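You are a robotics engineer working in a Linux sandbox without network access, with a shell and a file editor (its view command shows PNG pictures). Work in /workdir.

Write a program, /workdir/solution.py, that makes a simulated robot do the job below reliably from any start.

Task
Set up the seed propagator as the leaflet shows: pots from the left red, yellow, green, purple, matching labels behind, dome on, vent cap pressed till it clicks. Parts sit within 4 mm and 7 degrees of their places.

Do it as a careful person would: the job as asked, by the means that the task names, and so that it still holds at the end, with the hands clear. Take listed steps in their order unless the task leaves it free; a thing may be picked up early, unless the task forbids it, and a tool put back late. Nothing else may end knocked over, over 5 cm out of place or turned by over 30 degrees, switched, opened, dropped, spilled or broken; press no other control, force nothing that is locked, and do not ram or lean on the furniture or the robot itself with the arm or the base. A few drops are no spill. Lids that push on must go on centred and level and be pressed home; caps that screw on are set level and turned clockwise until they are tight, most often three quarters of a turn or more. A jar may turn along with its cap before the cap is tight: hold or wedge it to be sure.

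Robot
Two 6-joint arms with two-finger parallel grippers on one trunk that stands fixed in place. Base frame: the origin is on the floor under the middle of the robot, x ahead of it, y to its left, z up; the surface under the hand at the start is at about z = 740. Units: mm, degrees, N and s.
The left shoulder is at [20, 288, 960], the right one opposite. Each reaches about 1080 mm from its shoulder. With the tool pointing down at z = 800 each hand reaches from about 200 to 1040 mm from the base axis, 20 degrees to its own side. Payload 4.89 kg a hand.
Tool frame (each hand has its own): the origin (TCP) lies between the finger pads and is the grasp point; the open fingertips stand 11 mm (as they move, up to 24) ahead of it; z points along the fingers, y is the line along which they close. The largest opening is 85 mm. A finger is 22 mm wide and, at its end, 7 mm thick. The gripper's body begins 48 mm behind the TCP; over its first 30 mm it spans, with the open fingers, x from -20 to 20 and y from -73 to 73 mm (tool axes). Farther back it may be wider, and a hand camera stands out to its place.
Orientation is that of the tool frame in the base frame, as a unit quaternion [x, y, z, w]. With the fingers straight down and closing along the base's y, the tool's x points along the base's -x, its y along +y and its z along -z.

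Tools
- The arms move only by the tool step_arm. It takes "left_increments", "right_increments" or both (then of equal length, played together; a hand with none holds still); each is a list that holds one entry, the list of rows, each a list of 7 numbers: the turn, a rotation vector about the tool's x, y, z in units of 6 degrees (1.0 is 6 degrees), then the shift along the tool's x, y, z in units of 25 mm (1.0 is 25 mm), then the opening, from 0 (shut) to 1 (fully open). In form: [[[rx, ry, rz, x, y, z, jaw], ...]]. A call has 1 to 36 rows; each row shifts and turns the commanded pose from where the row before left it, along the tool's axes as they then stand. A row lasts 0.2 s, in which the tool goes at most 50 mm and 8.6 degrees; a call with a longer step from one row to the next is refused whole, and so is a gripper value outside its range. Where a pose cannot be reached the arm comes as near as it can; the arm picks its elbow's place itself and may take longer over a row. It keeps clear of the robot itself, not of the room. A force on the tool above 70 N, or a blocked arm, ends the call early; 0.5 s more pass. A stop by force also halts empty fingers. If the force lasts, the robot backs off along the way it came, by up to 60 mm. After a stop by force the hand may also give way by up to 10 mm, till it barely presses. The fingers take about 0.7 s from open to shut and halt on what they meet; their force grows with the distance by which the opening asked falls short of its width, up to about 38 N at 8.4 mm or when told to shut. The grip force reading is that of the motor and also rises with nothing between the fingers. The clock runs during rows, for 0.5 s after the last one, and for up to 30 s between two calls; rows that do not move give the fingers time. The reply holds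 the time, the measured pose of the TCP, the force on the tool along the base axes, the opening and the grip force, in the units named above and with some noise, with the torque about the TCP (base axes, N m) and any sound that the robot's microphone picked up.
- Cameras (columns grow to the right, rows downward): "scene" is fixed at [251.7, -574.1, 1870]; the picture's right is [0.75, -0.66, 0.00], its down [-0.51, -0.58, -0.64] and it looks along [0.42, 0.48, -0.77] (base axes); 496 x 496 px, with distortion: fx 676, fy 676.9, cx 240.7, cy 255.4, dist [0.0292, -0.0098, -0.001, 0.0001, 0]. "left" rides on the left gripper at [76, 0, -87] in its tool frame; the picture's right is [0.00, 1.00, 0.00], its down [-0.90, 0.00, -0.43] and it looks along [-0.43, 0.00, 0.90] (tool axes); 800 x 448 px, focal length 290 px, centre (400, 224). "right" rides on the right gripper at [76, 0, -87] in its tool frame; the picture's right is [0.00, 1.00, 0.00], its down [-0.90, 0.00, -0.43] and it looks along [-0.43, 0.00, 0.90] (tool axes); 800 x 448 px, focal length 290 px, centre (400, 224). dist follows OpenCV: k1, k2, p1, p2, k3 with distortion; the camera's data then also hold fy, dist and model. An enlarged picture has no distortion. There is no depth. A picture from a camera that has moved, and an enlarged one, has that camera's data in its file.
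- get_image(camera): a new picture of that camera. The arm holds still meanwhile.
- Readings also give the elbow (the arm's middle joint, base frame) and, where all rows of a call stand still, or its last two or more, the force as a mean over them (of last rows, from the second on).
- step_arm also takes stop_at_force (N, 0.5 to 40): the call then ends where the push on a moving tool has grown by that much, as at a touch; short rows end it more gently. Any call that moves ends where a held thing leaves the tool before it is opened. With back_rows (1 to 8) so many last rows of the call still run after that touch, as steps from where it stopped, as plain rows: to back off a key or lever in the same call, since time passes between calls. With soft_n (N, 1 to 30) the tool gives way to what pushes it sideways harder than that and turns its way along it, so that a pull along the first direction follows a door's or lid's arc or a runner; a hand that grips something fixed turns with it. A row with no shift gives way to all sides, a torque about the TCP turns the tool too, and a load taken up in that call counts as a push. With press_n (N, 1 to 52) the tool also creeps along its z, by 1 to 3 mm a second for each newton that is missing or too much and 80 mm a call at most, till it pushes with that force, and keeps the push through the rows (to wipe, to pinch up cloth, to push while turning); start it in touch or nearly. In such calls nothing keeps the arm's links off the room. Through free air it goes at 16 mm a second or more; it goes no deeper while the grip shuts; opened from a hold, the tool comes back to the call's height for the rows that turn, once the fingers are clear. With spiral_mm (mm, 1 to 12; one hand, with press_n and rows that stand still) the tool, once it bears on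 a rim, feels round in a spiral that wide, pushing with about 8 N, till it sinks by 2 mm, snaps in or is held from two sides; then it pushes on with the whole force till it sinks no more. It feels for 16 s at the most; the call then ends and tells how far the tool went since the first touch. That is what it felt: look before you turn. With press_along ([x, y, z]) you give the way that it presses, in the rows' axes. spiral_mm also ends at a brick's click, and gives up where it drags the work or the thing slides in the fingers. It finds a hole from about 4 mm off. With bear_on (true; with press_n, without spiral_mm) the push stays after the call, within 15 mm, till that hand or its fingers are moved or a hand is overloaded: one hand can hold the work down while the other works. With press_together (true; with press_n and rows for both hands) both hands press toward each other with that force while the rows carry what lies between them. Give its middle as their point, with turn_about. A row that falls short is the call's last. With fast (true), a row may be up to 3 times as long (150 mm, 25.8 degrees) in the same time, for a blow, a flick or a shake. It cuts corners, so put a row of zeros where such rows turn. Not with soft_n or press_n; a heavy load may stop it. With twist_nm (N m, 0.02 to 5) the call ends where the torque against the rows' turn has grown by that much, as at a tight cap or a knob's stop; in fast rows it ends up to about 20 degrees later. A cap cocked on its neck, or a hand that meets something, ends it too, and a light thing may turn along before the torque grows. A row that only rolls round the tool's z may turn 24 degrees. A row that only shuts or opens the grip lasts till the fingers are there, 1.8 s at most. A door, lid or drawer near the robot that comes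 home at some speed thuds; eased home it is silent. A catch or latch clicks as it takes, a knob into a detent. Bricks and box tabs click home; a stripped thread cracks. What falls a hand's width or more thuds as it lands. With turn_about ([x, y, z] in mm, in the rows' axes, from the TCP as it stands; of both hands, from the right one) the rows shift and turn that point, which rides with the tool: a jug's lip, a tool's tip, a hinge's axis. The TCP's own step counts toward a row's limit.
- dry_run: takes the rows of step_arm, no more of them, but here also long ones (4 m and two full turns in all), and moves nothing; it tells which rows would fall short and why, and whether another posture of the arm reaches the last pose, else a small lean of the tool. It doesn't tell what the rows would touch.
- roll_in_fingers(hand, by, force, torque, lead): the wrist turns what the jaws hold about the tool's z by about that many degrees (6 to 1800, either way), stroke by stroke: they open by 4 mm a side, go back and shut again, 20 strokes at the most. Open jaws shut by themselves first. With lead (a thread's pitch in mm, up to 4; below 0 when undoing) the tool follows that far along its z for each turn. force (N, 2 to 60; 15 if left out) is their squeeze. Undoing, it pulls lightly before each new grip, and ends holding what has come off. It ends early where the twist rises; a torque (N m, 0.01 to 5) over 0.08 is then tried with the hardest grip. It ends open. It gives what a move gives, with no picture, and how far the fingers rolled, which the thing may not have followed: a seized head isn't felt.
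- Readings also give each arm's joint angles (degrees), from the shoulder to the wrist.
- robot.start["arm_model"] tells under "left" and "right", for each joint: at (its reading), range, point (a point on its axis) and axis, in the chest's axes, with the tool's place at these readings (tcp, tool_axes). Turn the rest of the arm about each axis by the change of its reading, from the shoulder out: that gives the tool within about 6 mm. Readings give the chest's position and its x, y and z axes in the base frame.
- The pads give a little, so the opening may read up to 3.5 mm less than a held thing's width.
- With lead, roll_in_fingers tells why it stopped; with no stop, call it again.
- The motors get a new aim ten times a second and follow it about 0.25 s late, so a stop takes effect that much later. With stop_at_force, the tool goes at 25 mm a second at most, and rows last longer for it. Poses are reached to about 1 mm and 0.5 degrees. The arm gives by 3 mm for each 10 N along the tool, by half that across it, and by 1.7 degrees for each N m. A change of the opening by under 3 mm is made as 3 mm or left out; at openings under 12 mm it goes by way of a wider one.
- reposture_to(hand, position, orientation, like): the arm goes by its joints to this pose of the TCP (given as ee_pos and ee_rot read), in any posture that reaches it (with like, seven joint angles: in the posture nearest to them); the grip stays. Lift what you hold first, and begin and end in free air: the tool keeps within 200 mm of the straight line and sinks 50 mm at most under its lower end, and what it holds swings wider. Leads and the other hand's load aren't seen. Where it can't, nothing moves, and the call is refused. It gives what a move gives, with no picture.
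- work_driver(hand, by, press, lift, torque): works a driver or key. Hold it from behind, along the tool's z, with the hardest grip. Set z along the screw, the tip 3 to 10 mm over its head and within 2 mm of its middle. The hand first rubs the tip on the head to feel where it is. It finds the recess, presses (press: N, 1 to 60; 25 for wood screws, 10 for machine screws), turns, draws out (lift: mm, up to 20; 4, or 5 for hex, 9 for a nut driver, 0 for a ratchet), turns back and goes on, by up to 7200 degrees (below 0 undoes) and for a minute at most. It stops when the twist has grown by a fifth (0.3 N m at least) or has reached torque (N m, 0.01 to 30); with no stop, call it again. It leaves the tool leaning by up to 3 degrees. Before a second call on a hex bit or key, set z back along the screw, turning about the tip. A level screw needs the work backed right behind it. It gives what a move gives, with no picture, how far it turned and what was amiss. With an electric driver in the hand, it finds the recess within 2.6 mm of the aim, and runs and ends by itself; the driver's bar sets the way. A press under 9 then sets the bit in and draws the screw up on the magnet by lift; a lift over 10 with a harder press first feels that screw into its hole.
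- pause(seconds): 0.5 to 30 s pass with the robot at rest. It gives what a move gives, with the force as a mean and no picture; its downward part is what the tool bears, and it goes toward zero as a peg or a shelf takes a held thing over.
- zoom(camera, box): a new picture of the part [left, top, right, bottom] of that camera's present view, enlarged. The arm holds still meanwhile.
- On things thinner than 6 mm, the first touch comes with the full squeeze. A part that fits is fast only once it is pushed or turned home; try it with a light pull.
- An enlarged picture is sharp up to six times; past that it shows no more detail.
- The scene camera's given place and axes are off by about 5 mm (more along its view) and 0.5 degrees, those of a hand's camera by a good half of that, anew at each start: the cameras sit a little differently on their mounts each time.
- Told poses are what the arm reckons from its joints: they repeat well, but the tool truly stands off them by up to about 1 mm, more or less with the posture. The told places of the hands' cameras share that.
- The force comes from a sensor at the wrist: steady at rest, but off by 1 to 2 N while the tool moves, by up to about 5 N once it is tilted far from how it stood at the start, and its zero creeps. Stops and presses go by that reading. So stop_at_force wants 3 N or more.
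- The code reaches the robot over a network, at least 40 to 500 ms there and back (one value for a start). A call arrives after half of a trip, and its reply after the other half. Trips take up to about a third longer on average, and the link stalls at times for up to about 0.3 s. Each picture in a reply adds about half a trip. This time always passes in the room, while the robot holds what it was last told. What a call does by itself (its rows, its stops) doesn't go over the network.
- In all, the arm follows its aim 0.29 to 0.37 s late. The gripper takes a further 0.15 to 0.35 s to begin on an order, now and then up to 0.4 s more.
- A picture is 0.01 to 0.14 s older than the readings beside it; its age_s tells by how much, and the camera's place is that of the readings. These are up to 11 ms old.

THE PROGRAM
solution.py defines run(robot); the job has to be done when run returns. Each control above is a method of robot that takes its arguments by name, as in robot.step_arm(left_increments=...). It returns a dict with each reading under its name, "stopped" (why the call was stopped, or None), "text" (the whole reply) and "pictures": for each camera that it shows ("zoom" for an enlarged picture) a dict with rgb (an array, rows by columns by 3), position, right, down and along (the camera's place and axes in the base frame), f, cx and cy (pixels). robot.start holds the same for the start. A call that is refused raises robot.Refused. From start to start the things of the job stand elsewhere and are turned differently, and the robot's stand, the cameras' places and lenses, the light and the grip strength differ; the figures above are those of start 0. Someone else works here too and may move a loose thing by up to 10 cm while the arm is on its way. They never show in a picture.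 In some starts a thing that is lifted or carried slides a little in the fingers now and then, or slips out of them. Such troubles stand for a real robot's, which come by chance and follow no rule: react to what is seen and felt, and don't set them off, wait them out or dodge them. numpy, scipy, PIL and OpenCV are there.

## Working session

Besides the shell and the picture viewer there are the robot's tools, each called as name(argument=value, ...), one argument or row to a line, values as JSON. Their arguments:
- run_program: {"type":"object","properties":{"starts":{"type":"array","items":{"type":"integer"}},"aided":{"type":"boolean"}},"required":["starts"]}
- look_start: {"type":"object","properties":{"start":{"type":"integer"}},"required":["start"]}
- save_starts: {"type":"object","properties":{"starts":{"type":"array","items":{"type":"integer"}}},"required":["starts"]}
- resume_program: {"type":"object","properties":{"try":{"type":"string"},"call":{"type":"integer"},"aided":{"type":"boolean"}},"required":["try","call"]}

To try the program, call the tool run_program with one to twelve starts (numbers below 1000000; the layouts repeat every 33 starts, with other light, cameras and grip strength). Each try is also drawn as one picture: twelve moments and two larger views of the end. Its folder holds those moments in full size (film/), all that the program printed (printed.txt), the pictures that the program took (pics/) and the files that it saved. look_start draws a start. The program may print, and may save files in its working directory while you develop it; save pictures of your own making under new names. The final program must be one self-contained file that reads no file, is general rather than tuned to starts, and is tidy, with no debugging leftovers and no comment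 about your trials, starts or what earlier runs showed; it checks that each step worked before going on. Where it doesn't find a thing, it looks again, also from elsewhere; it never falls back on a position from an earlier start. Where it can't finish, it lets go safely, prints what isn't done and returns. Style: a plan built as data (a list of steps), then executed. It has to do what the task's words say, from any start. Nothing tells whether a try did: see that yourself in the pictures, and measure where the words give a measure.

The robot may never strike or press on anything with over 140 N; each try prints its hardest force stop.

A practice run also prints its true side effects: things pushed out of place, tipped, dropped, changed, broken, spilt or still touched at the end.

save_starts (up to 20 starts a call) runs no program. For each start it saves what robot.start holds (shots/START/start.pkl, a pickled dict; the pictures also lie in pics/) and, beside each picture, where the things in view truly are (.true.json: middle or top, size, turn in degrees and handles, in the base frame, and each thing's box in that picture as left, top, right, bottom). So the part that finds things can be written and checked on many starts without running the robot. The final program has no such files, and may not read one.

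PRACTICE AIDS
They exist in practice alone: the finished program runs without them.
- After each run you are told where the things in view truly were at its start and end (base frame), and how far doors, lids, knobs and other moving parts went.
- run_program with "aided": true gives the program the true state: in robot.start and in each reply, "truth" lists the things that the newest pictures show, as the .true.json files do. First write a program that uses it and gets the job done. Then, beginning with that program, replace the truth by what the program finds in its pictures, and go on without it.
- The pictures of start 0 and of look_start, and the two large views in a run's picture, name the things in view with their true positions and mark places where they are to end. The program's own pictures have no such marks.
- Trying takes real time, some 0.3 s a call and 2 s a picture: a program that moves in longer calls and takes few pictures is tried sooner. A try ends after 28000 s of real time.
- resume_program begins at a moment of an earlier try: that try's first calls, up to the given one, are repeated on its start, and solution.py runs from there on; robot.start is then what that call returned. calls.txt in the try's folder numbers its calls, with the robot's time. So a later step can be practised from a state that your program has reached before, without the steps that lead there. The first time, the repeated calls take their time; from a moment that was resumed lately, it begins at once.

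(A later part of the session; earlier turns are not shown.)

View /workdir/runs/026_start206/film.png

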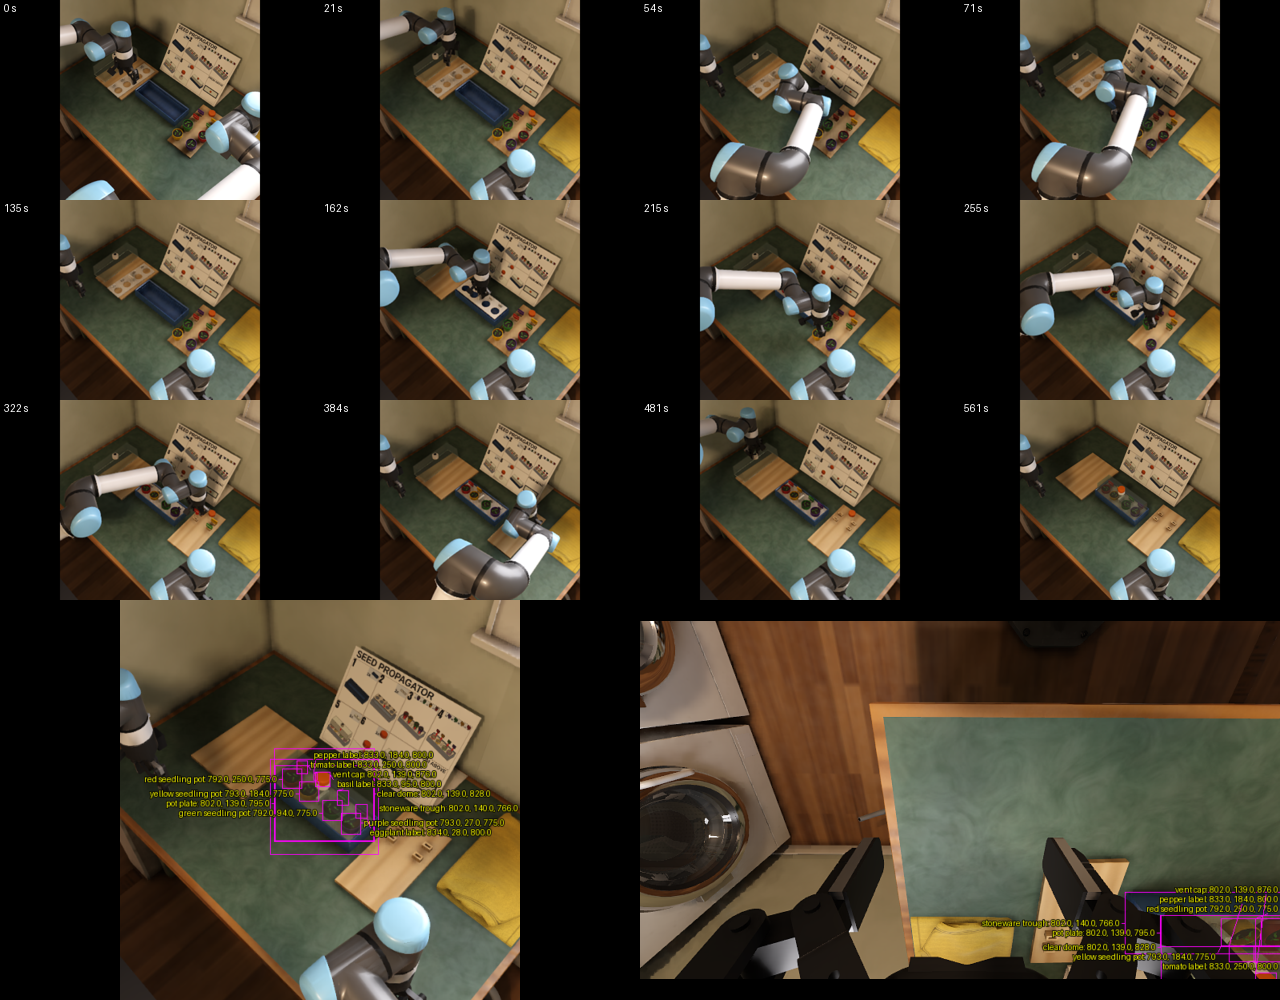

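run_program(
  starts=[207,208,209,210,211,212,213,214,215,216,217,218],
)

```text
start 207: the program ran to its end; ended at 562 s after 263 calls; force stops 0; side effects: none; picture: runs/027_start207/film.png
truly, at the start (base frame, mm): stoneware trough middle [802.0, 140.0, 766.0], turned -90.0 degrees; pot plate middle [817.0, 376.0, 769.0], turned 0.0 degrees; clear dome middle [836.0, 531.0, 798.0], turned -162.0 degrees; red seedling pot middle [792.0, -163.0, 778.0], turned -90.0 degrees; tomato label middle [857.0, -77.0, 773.0], turned -90.0 degrees; yellow seedling pot middle [705.0, -77.0, 778.0], turned -90.0 degrees; pepper label middle [899.0, -163.0, 773.0], turned -90.0 degrees; green seedling pot middle [792.0, -77.0, 778.0], turned -90.0 degrees; basil label middle [857.0, -163.0, 773.0], turned -90.0 degrees; purple seedling pot middle [705.0, -163.0, 778.0], turned -90.0 degrees; eggplant label middle [899.0, -77.0, 773.0], turned -90.0 degrees; vent cap middle [945.0, -120.0, 760.0], turned -90.0 degrees; seedling board middle [817.0, -120.0, 753.0], turned -90.0 degrees; dome board middle [817.0, 440.0, 746.0], turned -90.0 degrees
truly, at the end (base frame, mm): stoneware trough middle [802.0, 140.0, 766.0], turned -90.0 degrees; pot plate middle [803.0, 140.0, 795.0], turned -90.0 degrees; clear dome middle [802.0, 139.0, 828.0], turned -90.0 degrees; red seedling pot middle [794.0, 252.0, 775.0], turned -9.0 degrees; tomato label middle [834.0, 251.0, 800.0], turned -90.0 degrees; yellow seedling pot middle [793.0, 184.0, 775.0], turned -100.0 degrees; pepper label middle [834.0, 185.0, 800.0], turned -90.0 degrees; green seedling pot middle [793.0, 95.0, 775.0], turned -20.0 degrees; basil label middle [834.0, 95.0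, 800.0], turned -90.0 degrees; purple seedling pot middle [793.0, 29.0, 775.0], turned -110.0 degrees; eggplant label middle [834.0, 29.0, 800.0], turned -89.0 degrees; vent cap middle [802.0, 139.0, 876.0], turned -72.0 degrees

start 208: the program ran to its end; ended at 571 s after 277 calls; force stops 0; side effects: none; picture: runs/027_start208/film.png
truly, at the start (base frame, mm): stoneware trough middle [852.0, 40.0, 766.0], turned -90.0 degrees; pot plate middle [867.0, 276.0, 769.0], turned 0.0 degrees; clear dome middle [867.0, 404.0, 798.0], turned 0.0 degrees; red seedling pot middle [842.0, -263.0, 778.0], turned -90.0 degrees; tomato label middle [907.0, -177.0, 773.0], turned -90.0 degrees; yellow seedling pot middle [755.0, -177.0, 778.0], turned -90.0 degrees; pepper label middle [949.0, -263.0, 773.0], turned -90.0 degrees; green seedling pot middle [830.0, -180.0, 778.0], turned -176.0 degrees; basil label middle [907.0, -263.0, 773.0], turned -90.0 degrees; purple seedling pot middle [755.0, -263.0, 778.0], turned -90.0 degrees; eggplant label middle [949.0, -177.0, 773.0], turned -90.0 degrees; vent cap middle [995.0, -220.0, 760.0], turned -90.0 degrees; dome board middle [867.0, 340.0, 746.0], turned -90.0 degrees; seedling board middle [867.0, -220.0, 753.0], turned -90.0 degrees
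truly, at the end (base frame, mm): stoneware trough middle [852.0, 40.0, 766.0], turned -90.0 degrees; pot plate middle [852.0, 40.0, 795.0], turned -90.0 degrees; clear dome middle [851.0, 41.0, 828.0], turned -90.0 degrees; red seedling pot middle [843.0, 151.0, 775.0], turned -50.0 degrees; tomato label middle [884.0, 151.0, 800.0], turned -91.0 degrees; yellow seedling pot middle [843.0, 86.0, 775.0], turned -70.0 degrees; pepper label middle [884.0, 85.0, 800.0], turned -91.0 degrees; green seedling pot middle [842.0, -5.0, 775.0], turned -147.0 degrees; basil label middle [883.0, -5.0, 800.0], turned -90.0 degrees; purple seedling pot middle [842.0, -72.0, 775.0], turned -140.0 degrees; eggplant label middle [883.0, -71.0, 800.0], turned -89.0 degrees; vent cap middle [851.0, 41.0, 876.0], turned -71.0 degrees; laundry lamp switch middle [640.0, 666.0, 1101.0], turned to 12.0 degrees (shut -12.0, open 12.0)
truly, parts that move: laundry lamp switch turns from -12 (shut) to 12 (open) degrees: 12 at the start, 12 to 12 on the way, 12 at the end; breaker panel door turns from 0 (shut) to 100 (open) degrees: 0 at the start, 0 to 0 on the way, 0 at the end

start 209: the program ran to its end; ended at 572 s after 278 calls; force stops 0; side effects: none; picture: runs/027_start209/film.png
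truly, at the start (base frame, mm): stoneware trough middle [802.0, 140.0, 766.0], turned -90.0 degrees; pot plate middle [817.0, 376.0, 769.0], turned 0.0 degrees; clear dome middle [817.0, 504.0, 798.0], turned 0.0 degrees; red seedling pot middle [789.0, -160.0, 778.0], turned -4.0 degrees; tomato label middle [855.0, -63.0, 773.0], turned -91.0 degrees; yellow seedling pot middle [693.0, -70.0, 778.0], turned 16.0 degrees; pepper label middle [895.0, -150.0, 773.0], turned -91.0 degrees; green seedling pot middle [790.0, -62.0, 778.0], turned -91.0 degrees; basil label middle [853.0, -149.0, 773.0], turned -91.0 degrees; purple seedling pot middle [707.0, -156.0, 778.0], turned -37.0 degrees; eggplant label middle [897.0, -64.0, 773.0], turned -91.0 degrees; vent cap middle [942.0, -108.0, 760.0], turned -91.0 degrees; seedling board middle [814.0, -106.0, 753.0], turned -91.0 degrees
truly, at the end (base frame, mm): stoneware trough middle [802.0, 140.0, 766.0], turned -90.0 degrees; pot plate middle [803.0, 140.0, 795.0], turned -90.0 degrees; clear dome middle [802.0, 139.0, 828.0], turned -90.0 degrees; red seedling pot middle [794.0, 251.0, 775.0], turned 75.0 degrees; tomato label middle [834.0, 251.0, 800.0], turned -90.0 degrees; yellow seedling pot middle [794.0, 185.0, 775.0], turned 6.0 degrees; pepper label middle [834.0, 185.0, 800.0], turned -89.0 degrees; green seedling pot middle [793.0, 95.0, 775.0], turned -31.0 degrees; basil label middle [834.0, 94.0, 800.0], turned -89.0 degrees; purple seedling pot middle [793.0, 29.0, 775.0], turned -58.0 degrees; eggplant label middle [834.0, 29.0, 800.0], turned -90.0 degrees; vent cap middle [802.0, 139.0, 876.0], turned -72.0 degrees

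start 210: the program ran to its end; ended at 547 s after 280 calls; force stops 0; side effects: none; picture: runs/027_start210/film.png
truly, at the start (base frame, mm): stoneware trough middle [802.0, 140.0, 766.0], turned -90.0 degrees; pot plate middle [817.0, 376.0, 769.0], turned 0.0 degrees; clear dome middle [817.0, 504.0, 798.0], turned 0.0 degrees; red seedling pot middle [792.0, -163.0, 778.0], turned -90.0 degrees; tomato label middle [857.0, -77.0, 773.0], turned -90.0 degrees; yellow seedling pot middle [705.0, -77.0, 778.0], turned -90.0 degrees; pepper label middle [899.0, -163.0, 773.0], turned -90.0 degrees; green seedling pot middle [805.0, -70.0, 778.0], turned 29.0 degrees; basil label middle [857.0, -163.0, 773.0], turned -90.0 degrees; purple seedling pot middle [681.0, -154.0, 778.0], turned 60.0 degrees; eggplant label middle [899.0, -77.0, 773.0], turned -90.0 degrees; vent cap middle [945.0, -120.0, 760.0], turned -90.0 degrees; seedling board middle [817.0, -120.0, 753.0], turned -90.0 degrees
truly, at the end (base frame, mm): stoneware trough middle [802.0, 140.0, 766.0], turned -90.0 degrees; pot plate middle [802.0, 140.0, 795.0], turned -90.0 degrees; clear dome middle [801.0, 140.0, 828.0], turned -90.0 degrees; red seedling pot middle [791.0, 250.0, 775.0], turned 70.0 degrees; tomato label middle [833.0, 250.0, 800.0], turned -89.0 degrees; yellow seedling pot middle [792.0, 184.0, 775.0], turned -96.0 degrees; pepper label middle [833.0, 184.0, 800.0], turned -92.0 degrees; green seedling pot middle [792.0, 95.0, 775.0], turned 89.0 degrees; basil label middle [833.0, 95.0, 800.0], turned -90.0 degrees; purple seedling pot middle [792.0, 28.0, 775.0], turned 39.0 degrees; eggplant label middle [833.0, 28.0, 800.0], turned -89.0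 degrees; vent cap middle [801.0, 140.0, 876.0], turned -70.0 degrees

start 211: the program ran to its end; ended at 560 s after 284 calls; force stops 0; side effects: none; picture: runs/027_start211/film.png
truly, at the start (base frame, mm): stoneware trough middle [802.0, 40.0, 766.0], turned -90.0 degrees; pot plate middle [815.0, 272.0, 769.0], turned 1.0 degrees; clear dome middle [812.0, 400.0, 798.0], turned 1.0 degrees; red seedling pot middle [790.0, -269.0, 778.0], turned -90.0 degrees; tomato label middle [854.0, -183.0, 773.0], turned -90.0 degrees; yellow seedling pot middle [717.0, -182.0, 778.0], turned 3.0 degrees; pepper label middle [897.0, -269.0, 773.0], turned -90.0 degrees; green seedling pot middle [811.0, -176.0, 778.0], turned -2.0 degrees; basil label middle [855.0, -269.0, 773.0], turned -90.0 degrees; purple seedling pot middle [703.0, -270.0, 778.0], turned -90.0 degrees; eggplant label middle [896.0, -183.0, 773.0], turned -90.0 degrees; vent cap middle [943.0, -226.0, 760.0], turned -90.0 degrees; seedling board middle [815.0, -226.0, 753.0], turned -90.0 degrees
truly, at the end (base frame, mm): stoneware trough middle [802.0, 40.0, 766.0], turned -90.0 degrees; pot plate middle [803.0, 39.0, 795.0], turned -90.0 degrees; clear dome middle [802.0, 39.0, 828.0], turned -90.0 degrees; red seedling pot middle [793.0, 150.0, 775.0], turned -49.0 degrees; tomato label middle [833.0, 150.0, 800.0], turned -89.0 degrees; yellow seedling pot middle [793.0, 84.0, 775.0], turned -6.0 degrees; pepper label middle [834.0, 84.0, 800.0], turned -89.0 degrees; green seedling pot middle [794.0, -6.0, 775.0], turned 28.0 degrees; basil label middle [834.0, -6.0, 800.0], turned -90.0 degrees; purple seedling pot middle [793.0, -72.0, 775.0], turned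 -39.0 degrees; eggplant label middle [834.0, -72.0, 800.0], turned -89.0 degrees; vent cap middle [802.0, 39.0, 876.0], turned -120.0 degrees; dome board middle [814.0, 336.0, 746.0], turned -89.0 degrees

start 212: the program ran to its end; ended at 569 s after 268 calls; force stops 0; side effects: none; picture: runs/027_start212/film.png
truly, at the start (base frame, mm): stoneware trough middle [802.0, 140.0, 766.0], turned -90.0 degrees; pot plate middle [736.0, 362.0, 769.0], turned -177.0 degrees; clear dome middle [817.0, 504.0, 798.0], turned 0.0 degrees; red seedling pot middle [792.0, -163.0, 778.0], turned -90.0 degrees; tomato label middle [857.0, -77.0, 773.0], turned -90.0 degrees; yellow seedling pot middle [705.0, -77.0, 778.0], turned -90.0 degrees; pepper label middle [899.0, -163.0, 773.0], turned -90.0 degrees; green seedling pot middle [792.0, -77.0, 778.0], turned -90.0 degrees; basil label middle [857.0, -163.0, 773.0], turned -90.0 degrees; purple seedling pot middle [705.0, -163.0, 778.0], turned -90.0 degrees; eggplant label middle [899.0, -77.0, 773.0], turned -90.0 degrees; vent cap middle [945.0, -120.0, 760.0], turned -90.0 degrees; seedling board middle [817.0, -120.0, 753.0], turned -90.0 degrees
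truly, at the end (base frame, mm): stoneware trough middle [802.0, 140.0, 766.0], turned -90.0 degrees; pot plate middle [803.0, 140.0, 795.0], turned -90.0 degrees; clear dome middle [803.0, 141.0, 828.0], turned -90.0 degrees; red seedling pot middle [792.0, 251.0, 775.0], turned -10.0 degrees; tomato label middle [834.0, 252.0, 800.0], turned -90.0 degrees; yellow seedling pot middle [793.0, 185.0, 775.0], turned -100.0 degrees; pepper label middle [834.0, 185.0, 800.0], turned -89.0 degrees; green seedling pot middle [793.0, 95.0, 775.0], turned -16.0 degrees; basil label middle [834.0, 96.0, 800.0], turned -91.0 degrees; purple seedling pot middle [793.0, 29.0, 775.0], turned -110.0 degrees; eggplant label middle [834.0, 29.0, 800.0], turned -89.0 degrees; vent cap middle [803.0, 141.0, 876.0], turned -71.0 degrees

start 213: the program ran to its end; ended at 582 s after 274 calls; force stops 0; side effects: none; picture: runs/027_start213/film.png
truly, at the start (base frame, mm): stoneware trough middle [802.0, 240.0, 766.0], turned -90.0 degrees; pot plate middle [817.0, 476.0, 769.0], turned 0.0 degrees; clear dome middle [817.0, 604.0, 798.0], turned 0.0 degrees; red seedling pot middle [778.0, -79.0, 778.0], turned -10.0 degrees; tomato label middle [857.0, 23.0, 773.0], turned -90.0 degrees; yellow seedling pot middle [705.0, 23.0, 778.0], turned -90.0 degrees; pepper label middle [899.0, -63.0, 773.0], turned -90.0 degrees; green seedling pot middle [792.0, 23.0, 778.0], turned -90.0 degrees; basil label middle [857.0, -63.0, 773.0], turned -90.0 degrees; purple seedling pot middle [705.0, -63.0, 778.0], turned -90.0 degrees; eggplant label middle [899.0, 23.0, 773.0], turned -90.0 degrees; vent cap middle [945.0, -20.0, 760.0], turned -90.0 degrees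; seedling board middle [817.0, -20.0, 753.0], turned -90.0 degrees; dome board middle [817.0, 540.0, 746.0], turned -90.0 degrees; yellow t-shirt middle [987.0, -235.0, 746.0], its own corners (two of the hem, then the upper outer ends) [[821.0, -359.0, 742.0], [1153.0, -359.0, 742.0], [1055.0, -256.0, 745.0], [918.0, -251.0, 745.0]], the middle of its top edge [987.0, -335.0, 746.0], 51% lying open
truly, at the end (base frame, mm): stoneware trough middle [802.0, 240.0, 766.0], turned -90.0 degrees; pot plate middle [801.0, 240.0, 795.0], turned -90.0 degrees; clear dome middle [802.0, 241.0, 828.0], turned -90.0 degrees; red seedling pot middle [791.0, 352.0, 775.0], turned 71.0 degrees; tomato label middle [832.0, 352.0, 800.0], turned -90.0 degrees; yellow seedling pot middle [791.0, 285.0, 775.0], turned -110.0 degrees; pepper label middle [833.0, 285.0, 800.0], turned -90.0 degrees; green seedling pot middle [792.0, 195.0, 775.0], turned -30.0 degrees; basil label middle [832.0, 195.0, 800.0], turned -88.0 degrees; purple seedling pot middle [792.0, 130.0, 775.0], turned -110.0 degrees; eggplant label middle [832.0, 129.0, 800.0], turned -90.0 degrees; vent cap middle [802.0, 241.0, 876.0], turned -70.0 degrees

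start 214: the program ran to its end; ended at 611 s after 288 calls; force stops 0; side effects: none; picture: runs/027_start214/film.png
truly, at the start (base frame, mm): stoneware trough middle [802.0, 190.0, 766.0], turned -90.0 degrees; pot plate middle [817.0, 426.0, 769.0], turned 0.0 degrees; clear dome middle [835.0, 621.0, 798.0], turned -25.0 degrees; red seedling pot middle [770.0, -110.0, 778.0], turned 86.0 degrees; tomato label middle [853.0, -24.0, 773.0], turned -91.0 degrees; yellow seedling pot middle [701.0, -21.0, 778.0], turned -91.0 degrees; pepper label middle [893.0, -110.0, 773.0], turned -91.0 degrees; green seedling pot middle [788.0, -22.0, 778.0], turned -91.0 degrees; basil label middle [851.0, -110.0, 773.0], turned -91.0 degrees; purple seedling pot middle [699.0, -107.0, 778.0], turned -91.0 degrees; eggplant label middle [895.0, -24.0, 773.0], turned -91.0 degrees; vent cap middle [940.0, -68.0, 760.0], turned -91.0 degrees; seedling board middle [812.0, -66.0, 753.0], turned -91.0 degrees; dome board middle [817.0, 490.0, 746.0], turned -90.0 degrees
truly, at the end (base frame, mm): stoneware trough middle [802.0, 190.0, 766.0], turned -90.0 degrees; pot plate middle [803.0, 189.0, 795.0], turned -90.0 degrees; clear dome middle [802.0, 189.0, 828.0], turned -90.0 degrees; red seedling pot middle [792.0, 301.0, 775.0], turned 165.0 degrees; tomato label middle [833.0, 301.0, 800.0], turned -90.0 degrees; yellow seedling pot middle [793.0, 235.0, 775.0], turned -110.0 degrees; pepper label middle [833.0, 234.0, 800.0], turned -88.0 degrees; green seedling pot middle [794.0, 145.0, 775.0], turned 26.0 degrees; basil label middle [834.0, 145.0, 800.0], turned -91.0 degrees; purple seedling pot middle [792.0, 78.0, 775.0], turned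 -111.0 degrees; eggplant label middle [834.0, 78.0, 800.0], turned -89.0 degrees; vent cap middle [802.0, 189.0, 876.0], turned -72.0 degrees
Trying to set the green pot in: the green pot slipped out of the fingers.

start 215: the program ran to its end; ended at 577 s after 271 calls; force stops 0; side effects: none; picture: runs/027_start215/film.png
truly, at the start (base frame, mm): stoneware trough middle [802.0, 140.0, 766.0], turned -90.0 degrees; pot plate middle [817.0, 376.0, 769.0], turned 0.0 degrees; clear dome middle [816.0, 575.0, 797.0], turned -165.0 degrees; red seedling pot middle [792.0, -163.0, 778.0], turned -90.0 degrees; tomato label middle [857.0, -77.0, 773.0], turned -90.0 degrees; yellow seedling pot middle [696.0, -87.0, 778.0], turned -179.0 degrees; pepper label middle [899.0, -163.0, 773.0], turned -90.0 degrees; green seedling pot middle [792.0, -77.0, 778.0], turned -90.0 degrees; basil label middle [857.0, -163.0, 773.0], turned -90.0 degrees; purple seedling pot middle [676.0, -170.0, 778.0], turned -144.0 degrees; eggplant label middle [899.0, -77.0, 773.0], turned -90.0 degrees; vent cap middle [945.0, -120.0, 760.0], turned -90.0 degrees; seedling board middle [817.0, -120.0, 753.0], turned -90.0 degrees; dome board middle [817.0, 440.0, 746.0], turned -90.0 degrees
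truly, at the end (base frame, mm): stoneware trough middle [802.0, 140.0, 766.0], turned -90.0 degrees; pot plate middle [803.0, 140.0, 795.0], turned -90.0 degrees; clear dome middle [803.0, 140.0, 828.0], turned 90.0 degrees; red seedling pot middle [793.0, 251.0, 775.0], turned 70.0 degrees; tomato label middle [834.0, 251.0, 800.0], turned -90.0 degrees; yellow seedling pot middle [793.0, 185.0, 775.0], turned 174.0 degrees; pepper label middle [834.0, 186.0, 800.0], turned -90.0 degrees; green seedling pot middle [793.0, 96.0, 775.0], turned -20.0 degrees; basil label middle [834.0, 96.0, 800.0], turned -90.0 degrees; purple seedling pot middle [793.0, 29.0, 775.0], turned -164.0 degrees; eggplant label middle [834.0, 29.0, 800.0], turned -90.0 degrees; vent cap middle [803.0, 140.0, 876.0], turned -70.0 degrees

start 216: the program ran to its end; ended at 565 s after 274 calls; force stops 0; side effects: none; picture: runs/027_start216/film.png
truly, at the start (base frame, mm): stoneware trough middle [802.0, 140.0, 766.0], turned -90.0 degrees; pot plate middle [814.0, 367.0, 769.0], turned 0.0 degrees; clear dome middle [815.0, 495.0, 798.0], turned 0.0 degrees; red seedling pot middle [792.0, -163.0, 778.0], turned -90.0 degrees; tomato label middle [857.0, -77.0, 773.0], turned -90.0 degrees; yellow seedling pot middle [705.0, -77.0, 778.0], turned -90.0 degrees; pepper label middle [899.0, -163.0, 773.0], turned -90.0 degrees; green seedling pot middle [782.0, -78.0, 778.0], turned -28.0 degrees; basil label middle [857.0, -163.0, 773.0], turned -90.0 degrees; purple seedling pot middle [687.0, -153.0, 778.0], turned -15.0 degrees; eggplant label middle [899.0, -77.0, 773.0], turned -90.0 degrees; vent cap middle [945.0, -120.0, 760.0], turned -90.0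 degrees
truly, at the end (base frame, mm): stoneware trough middle [802.0, 140.0, 766.0], turned -90.0 degrees; pot plate middle [803.0, 140.0, 795.0], turned -90.0 degrees; clear dome middle [802.0, 140.0, 828.0], turned -90.0 degrees; red seedling pot middle [794.0, 252.0, 775.0], turned -10.0 degrees; tomato label middle [834.0, 252.0, 800.0], turned -92.0 degrees; yellow seedling pot middle [793.0, 185.0, 775.0], turned -100.0 degrees; pepper label middle [834.0, 185.0, 800.0], turned -89.0 degrees; green seedling pot middle [793.0, 95.0, 775.0], turned 42.0 degrees; basil label middle [834.0, 96.0, 800.0], turned -90.0 degrees; purple seedling pot middle [793.0, 30.0, 775.0], turned -36.0 degrees; eggplant label middle [834.0, 30.0, 800.0], turned -89.0 degrees; vent cap middle [802.0, 140.0, 876.0], turned -69.0 degrees

start 217: the program ran to its end; ended at 533 s after 282 calls; force stops 0; side effects: none; picture: runs/027_start217/film.png
truly, at the start (base frame, mm): stoneware trough middle [802.0, 140.0, 766.0], turned -90.0 degrees; pot plate middle [817.0, 376.0, 769.0], turned 0.0 degrees; clear dome middle [827.0, 565.0, 798.0], turned -30.0 degrees; red seedling pot middle [792.0, -163.0, 778.0], turned -90.0 degrees; tomato label middle [857.0, -77.0, 773.0], turned -90.0 degrees; yellow seedling pot middle [705.0, -77.0, 778.0], turned -90.0 degrees; pepper label middle [899.0, -163.0, 773.0], turned -90.0 degrees; green seedling pot middle [792.0, -77.0, 778.0], turned -90.0 degrees; basil label middle [857.0, -163.0, 773.0], turned -90.0 degrees; purple seedling pot middle [705.0, -163.0, 778.0], turned -90.0 degrees; eggplant label middle [899.0, -77.0, 773.0], turned -90.0 degrees; vent cap middle [945.0, -120.0, 760.0],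 turned -90.0 degrees; dome board middle [817.0, 440.0, 746.0], turned -90.0 degrees; seedling board middle [817.0, -120.0, 753.0], turned -90.0 degrees; yellow t-shirt middle [987.0, -335.0, 746.0], its own corners (two of the hem, then the upper outer ends) [[821.0, -459.0, 742.0], [1153.0, -459.0, 742.0], [1055.0, -356.0, 745.0], [918.0, -351.0, 745.0]], the middle of its top edge [987.0, -435.0, 746.0], 51% lying open
truly, at the end (base frame, mm): stoneware trough middle [802.0, 140.0, 766.0], turned -90.0 degrees; pot plate middle [802.0, 140.0, 795.0], turned -90.0 degrees; clear dome middle [801.0, 140.0, 828.0], turned -90.0 degrees; red seedling pot middle [792.0, 252.0, 775.0], turned -10.0 degrees; tomato label middle [833.0, 252.0, 800.0], turned -89.0 degrees; yellow seedling pot middle [792.0, 185.0, 775.0], turned -100.0 degrees; pepper label middle [833.0, 186.0, 800.0], turned -89.0 degrees; green seedling pot middle [792.0, 95.0, 775.0], turned -20.0 degrees; basil label middle [833.0, 95.0, 800.0], turned -89.0 degrees; purple seedling pot middle [793.0, 29.0, 775.0], turned -110.0 degrees; eggplant label middle [833.0, 29.0, 800.0], turned -90.0 degrees; vent cap middle [801.0, 140.0, 877.0], turned -70.0 degrees

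start 218: the program ran to its end; ended at 609 s after 272 calls; force stops 0; side effects: none; picture: runs/027_start218/film.png
truly, at the start (base frame, mm): stoneware trough middle [802.0, 190.0, 766.0], turned -90.0 degrees; pot plate middle [817.0, 426.0, 769.0], turned 0.0 degrees; clear dome middle [810.0, 584.0, 798.0], turned 172.0 degrees; red seedling pot middle [789.0, -121.0, 778.0], turned 59.0 degrees; tomato label middle [857.0, -27.0, 773.0], turned -90.0 degrees; yellow seedling pot middle [705.0, -27.0, 778.0], turned -90.0 degrees; pepper label middle [899.0, -113.0, 773.0], turned -90.0 degrees; green seedling pot middle [799.0, -16.0, 778.0], turned 0.0 degrees; basil label middle [857.0, -113.0, 773.0], turned -90.0 degrees; purple seedling pot middle [680.0, -96.0, 778.0], turned -98.0 degrees; eggplant label middle [899.0, -27.0, 773.0], turned -90.0 degrees; vent cap middle [945.0, -70.0, 760.0], turned -90.0 degrees; yellow t-shirt middle [987.0, -285.0, 746.0], its own corners (two of the hem, then the upper outer ends) [[821.0, -409.0, 742.0], [1153.0, -409.0, 742.0], [1055.0, -306.0, 745.0], [918.0, -301.0, 745.0]], the middle of its top edge [987.0, -385.0, 746.0], 51% lying open; seedling board middle [817.0, -70.0, 753.0], turned -90.0 degrees; dome board middle [817.0, 490.0, 746.0], turned -90.0 degrees
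truly, at the end (base frame, mm): stoneware trough middle [802.0, 190.0, 766.0], turned -90.0 degrees; pot plate middle [803.0, 191.0, 795.0], turned -90.0 degrees; clear dome middle [802.0, 190.0, 828.0], turned 90.0 degrees; red seedling pot middle [793.0, 301.0, 775.0], turned 138.0 degrees; tomato label middle [834.0, 302.0, 800.0], turned -91.0 degrees; yellow seedling pot middle [793.0, 236.0, 775.0], turned -80.0 degrees; pepper label middle [834.0, 236.0, 800.0], turned -90.0 degrees; green seedling pot middle [793.0, 146.0, 775.0], turned 60.0 degrees; basil label middle [834.0, 146.0, 800.0], turned -90.0 degrees; purple seedling pot middle [793.0, 79.0, 775.0], turned -118.0 degrees; eggplant label middle [834.0, 80.0, 800.0], turned -91.0 degrees; vent cap middle [802.0, 190.0, 876.0], turned -71.0 degrees
```

```bash
cd /workdir && cmp solution.py tmp/final_v1.py && cmp solution.py runs/027_start218/solution.py && echo "solution.py is the file that ran in 026 and 027"; ls -d runs/02[6-9]* | tr '\n' ' '; echo; for d in runs/027_*; do [ -s $d/printed.txt ] && echo $d: $(cat $d/printed.txt | tr '\n' ' ' | cut -c1-300); done; true
```

```text
solution.py is the file that ran in 026 and 027
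runs/026_start195 runs/026_start196 runs/026_start197 runs/026_start198 runs/026_start199 runs/026_start200 runs/026_start201 runs/026_start202 runs/026_start203 runs/026_start204 runs/026_start205 runs/026_start206 runs/027_start207 runs/027_start208 runs/027_start209 runs/027_start210 runs/027_start211 runs/027_start212 runs/027_start213 runs/027_start214 runs/027_start215 runs/027_start216 runs/027_start217 runs/027_start218 
runs/027_start214: Trying to set the green pot in: the green pot slipped out of the fingers.
```

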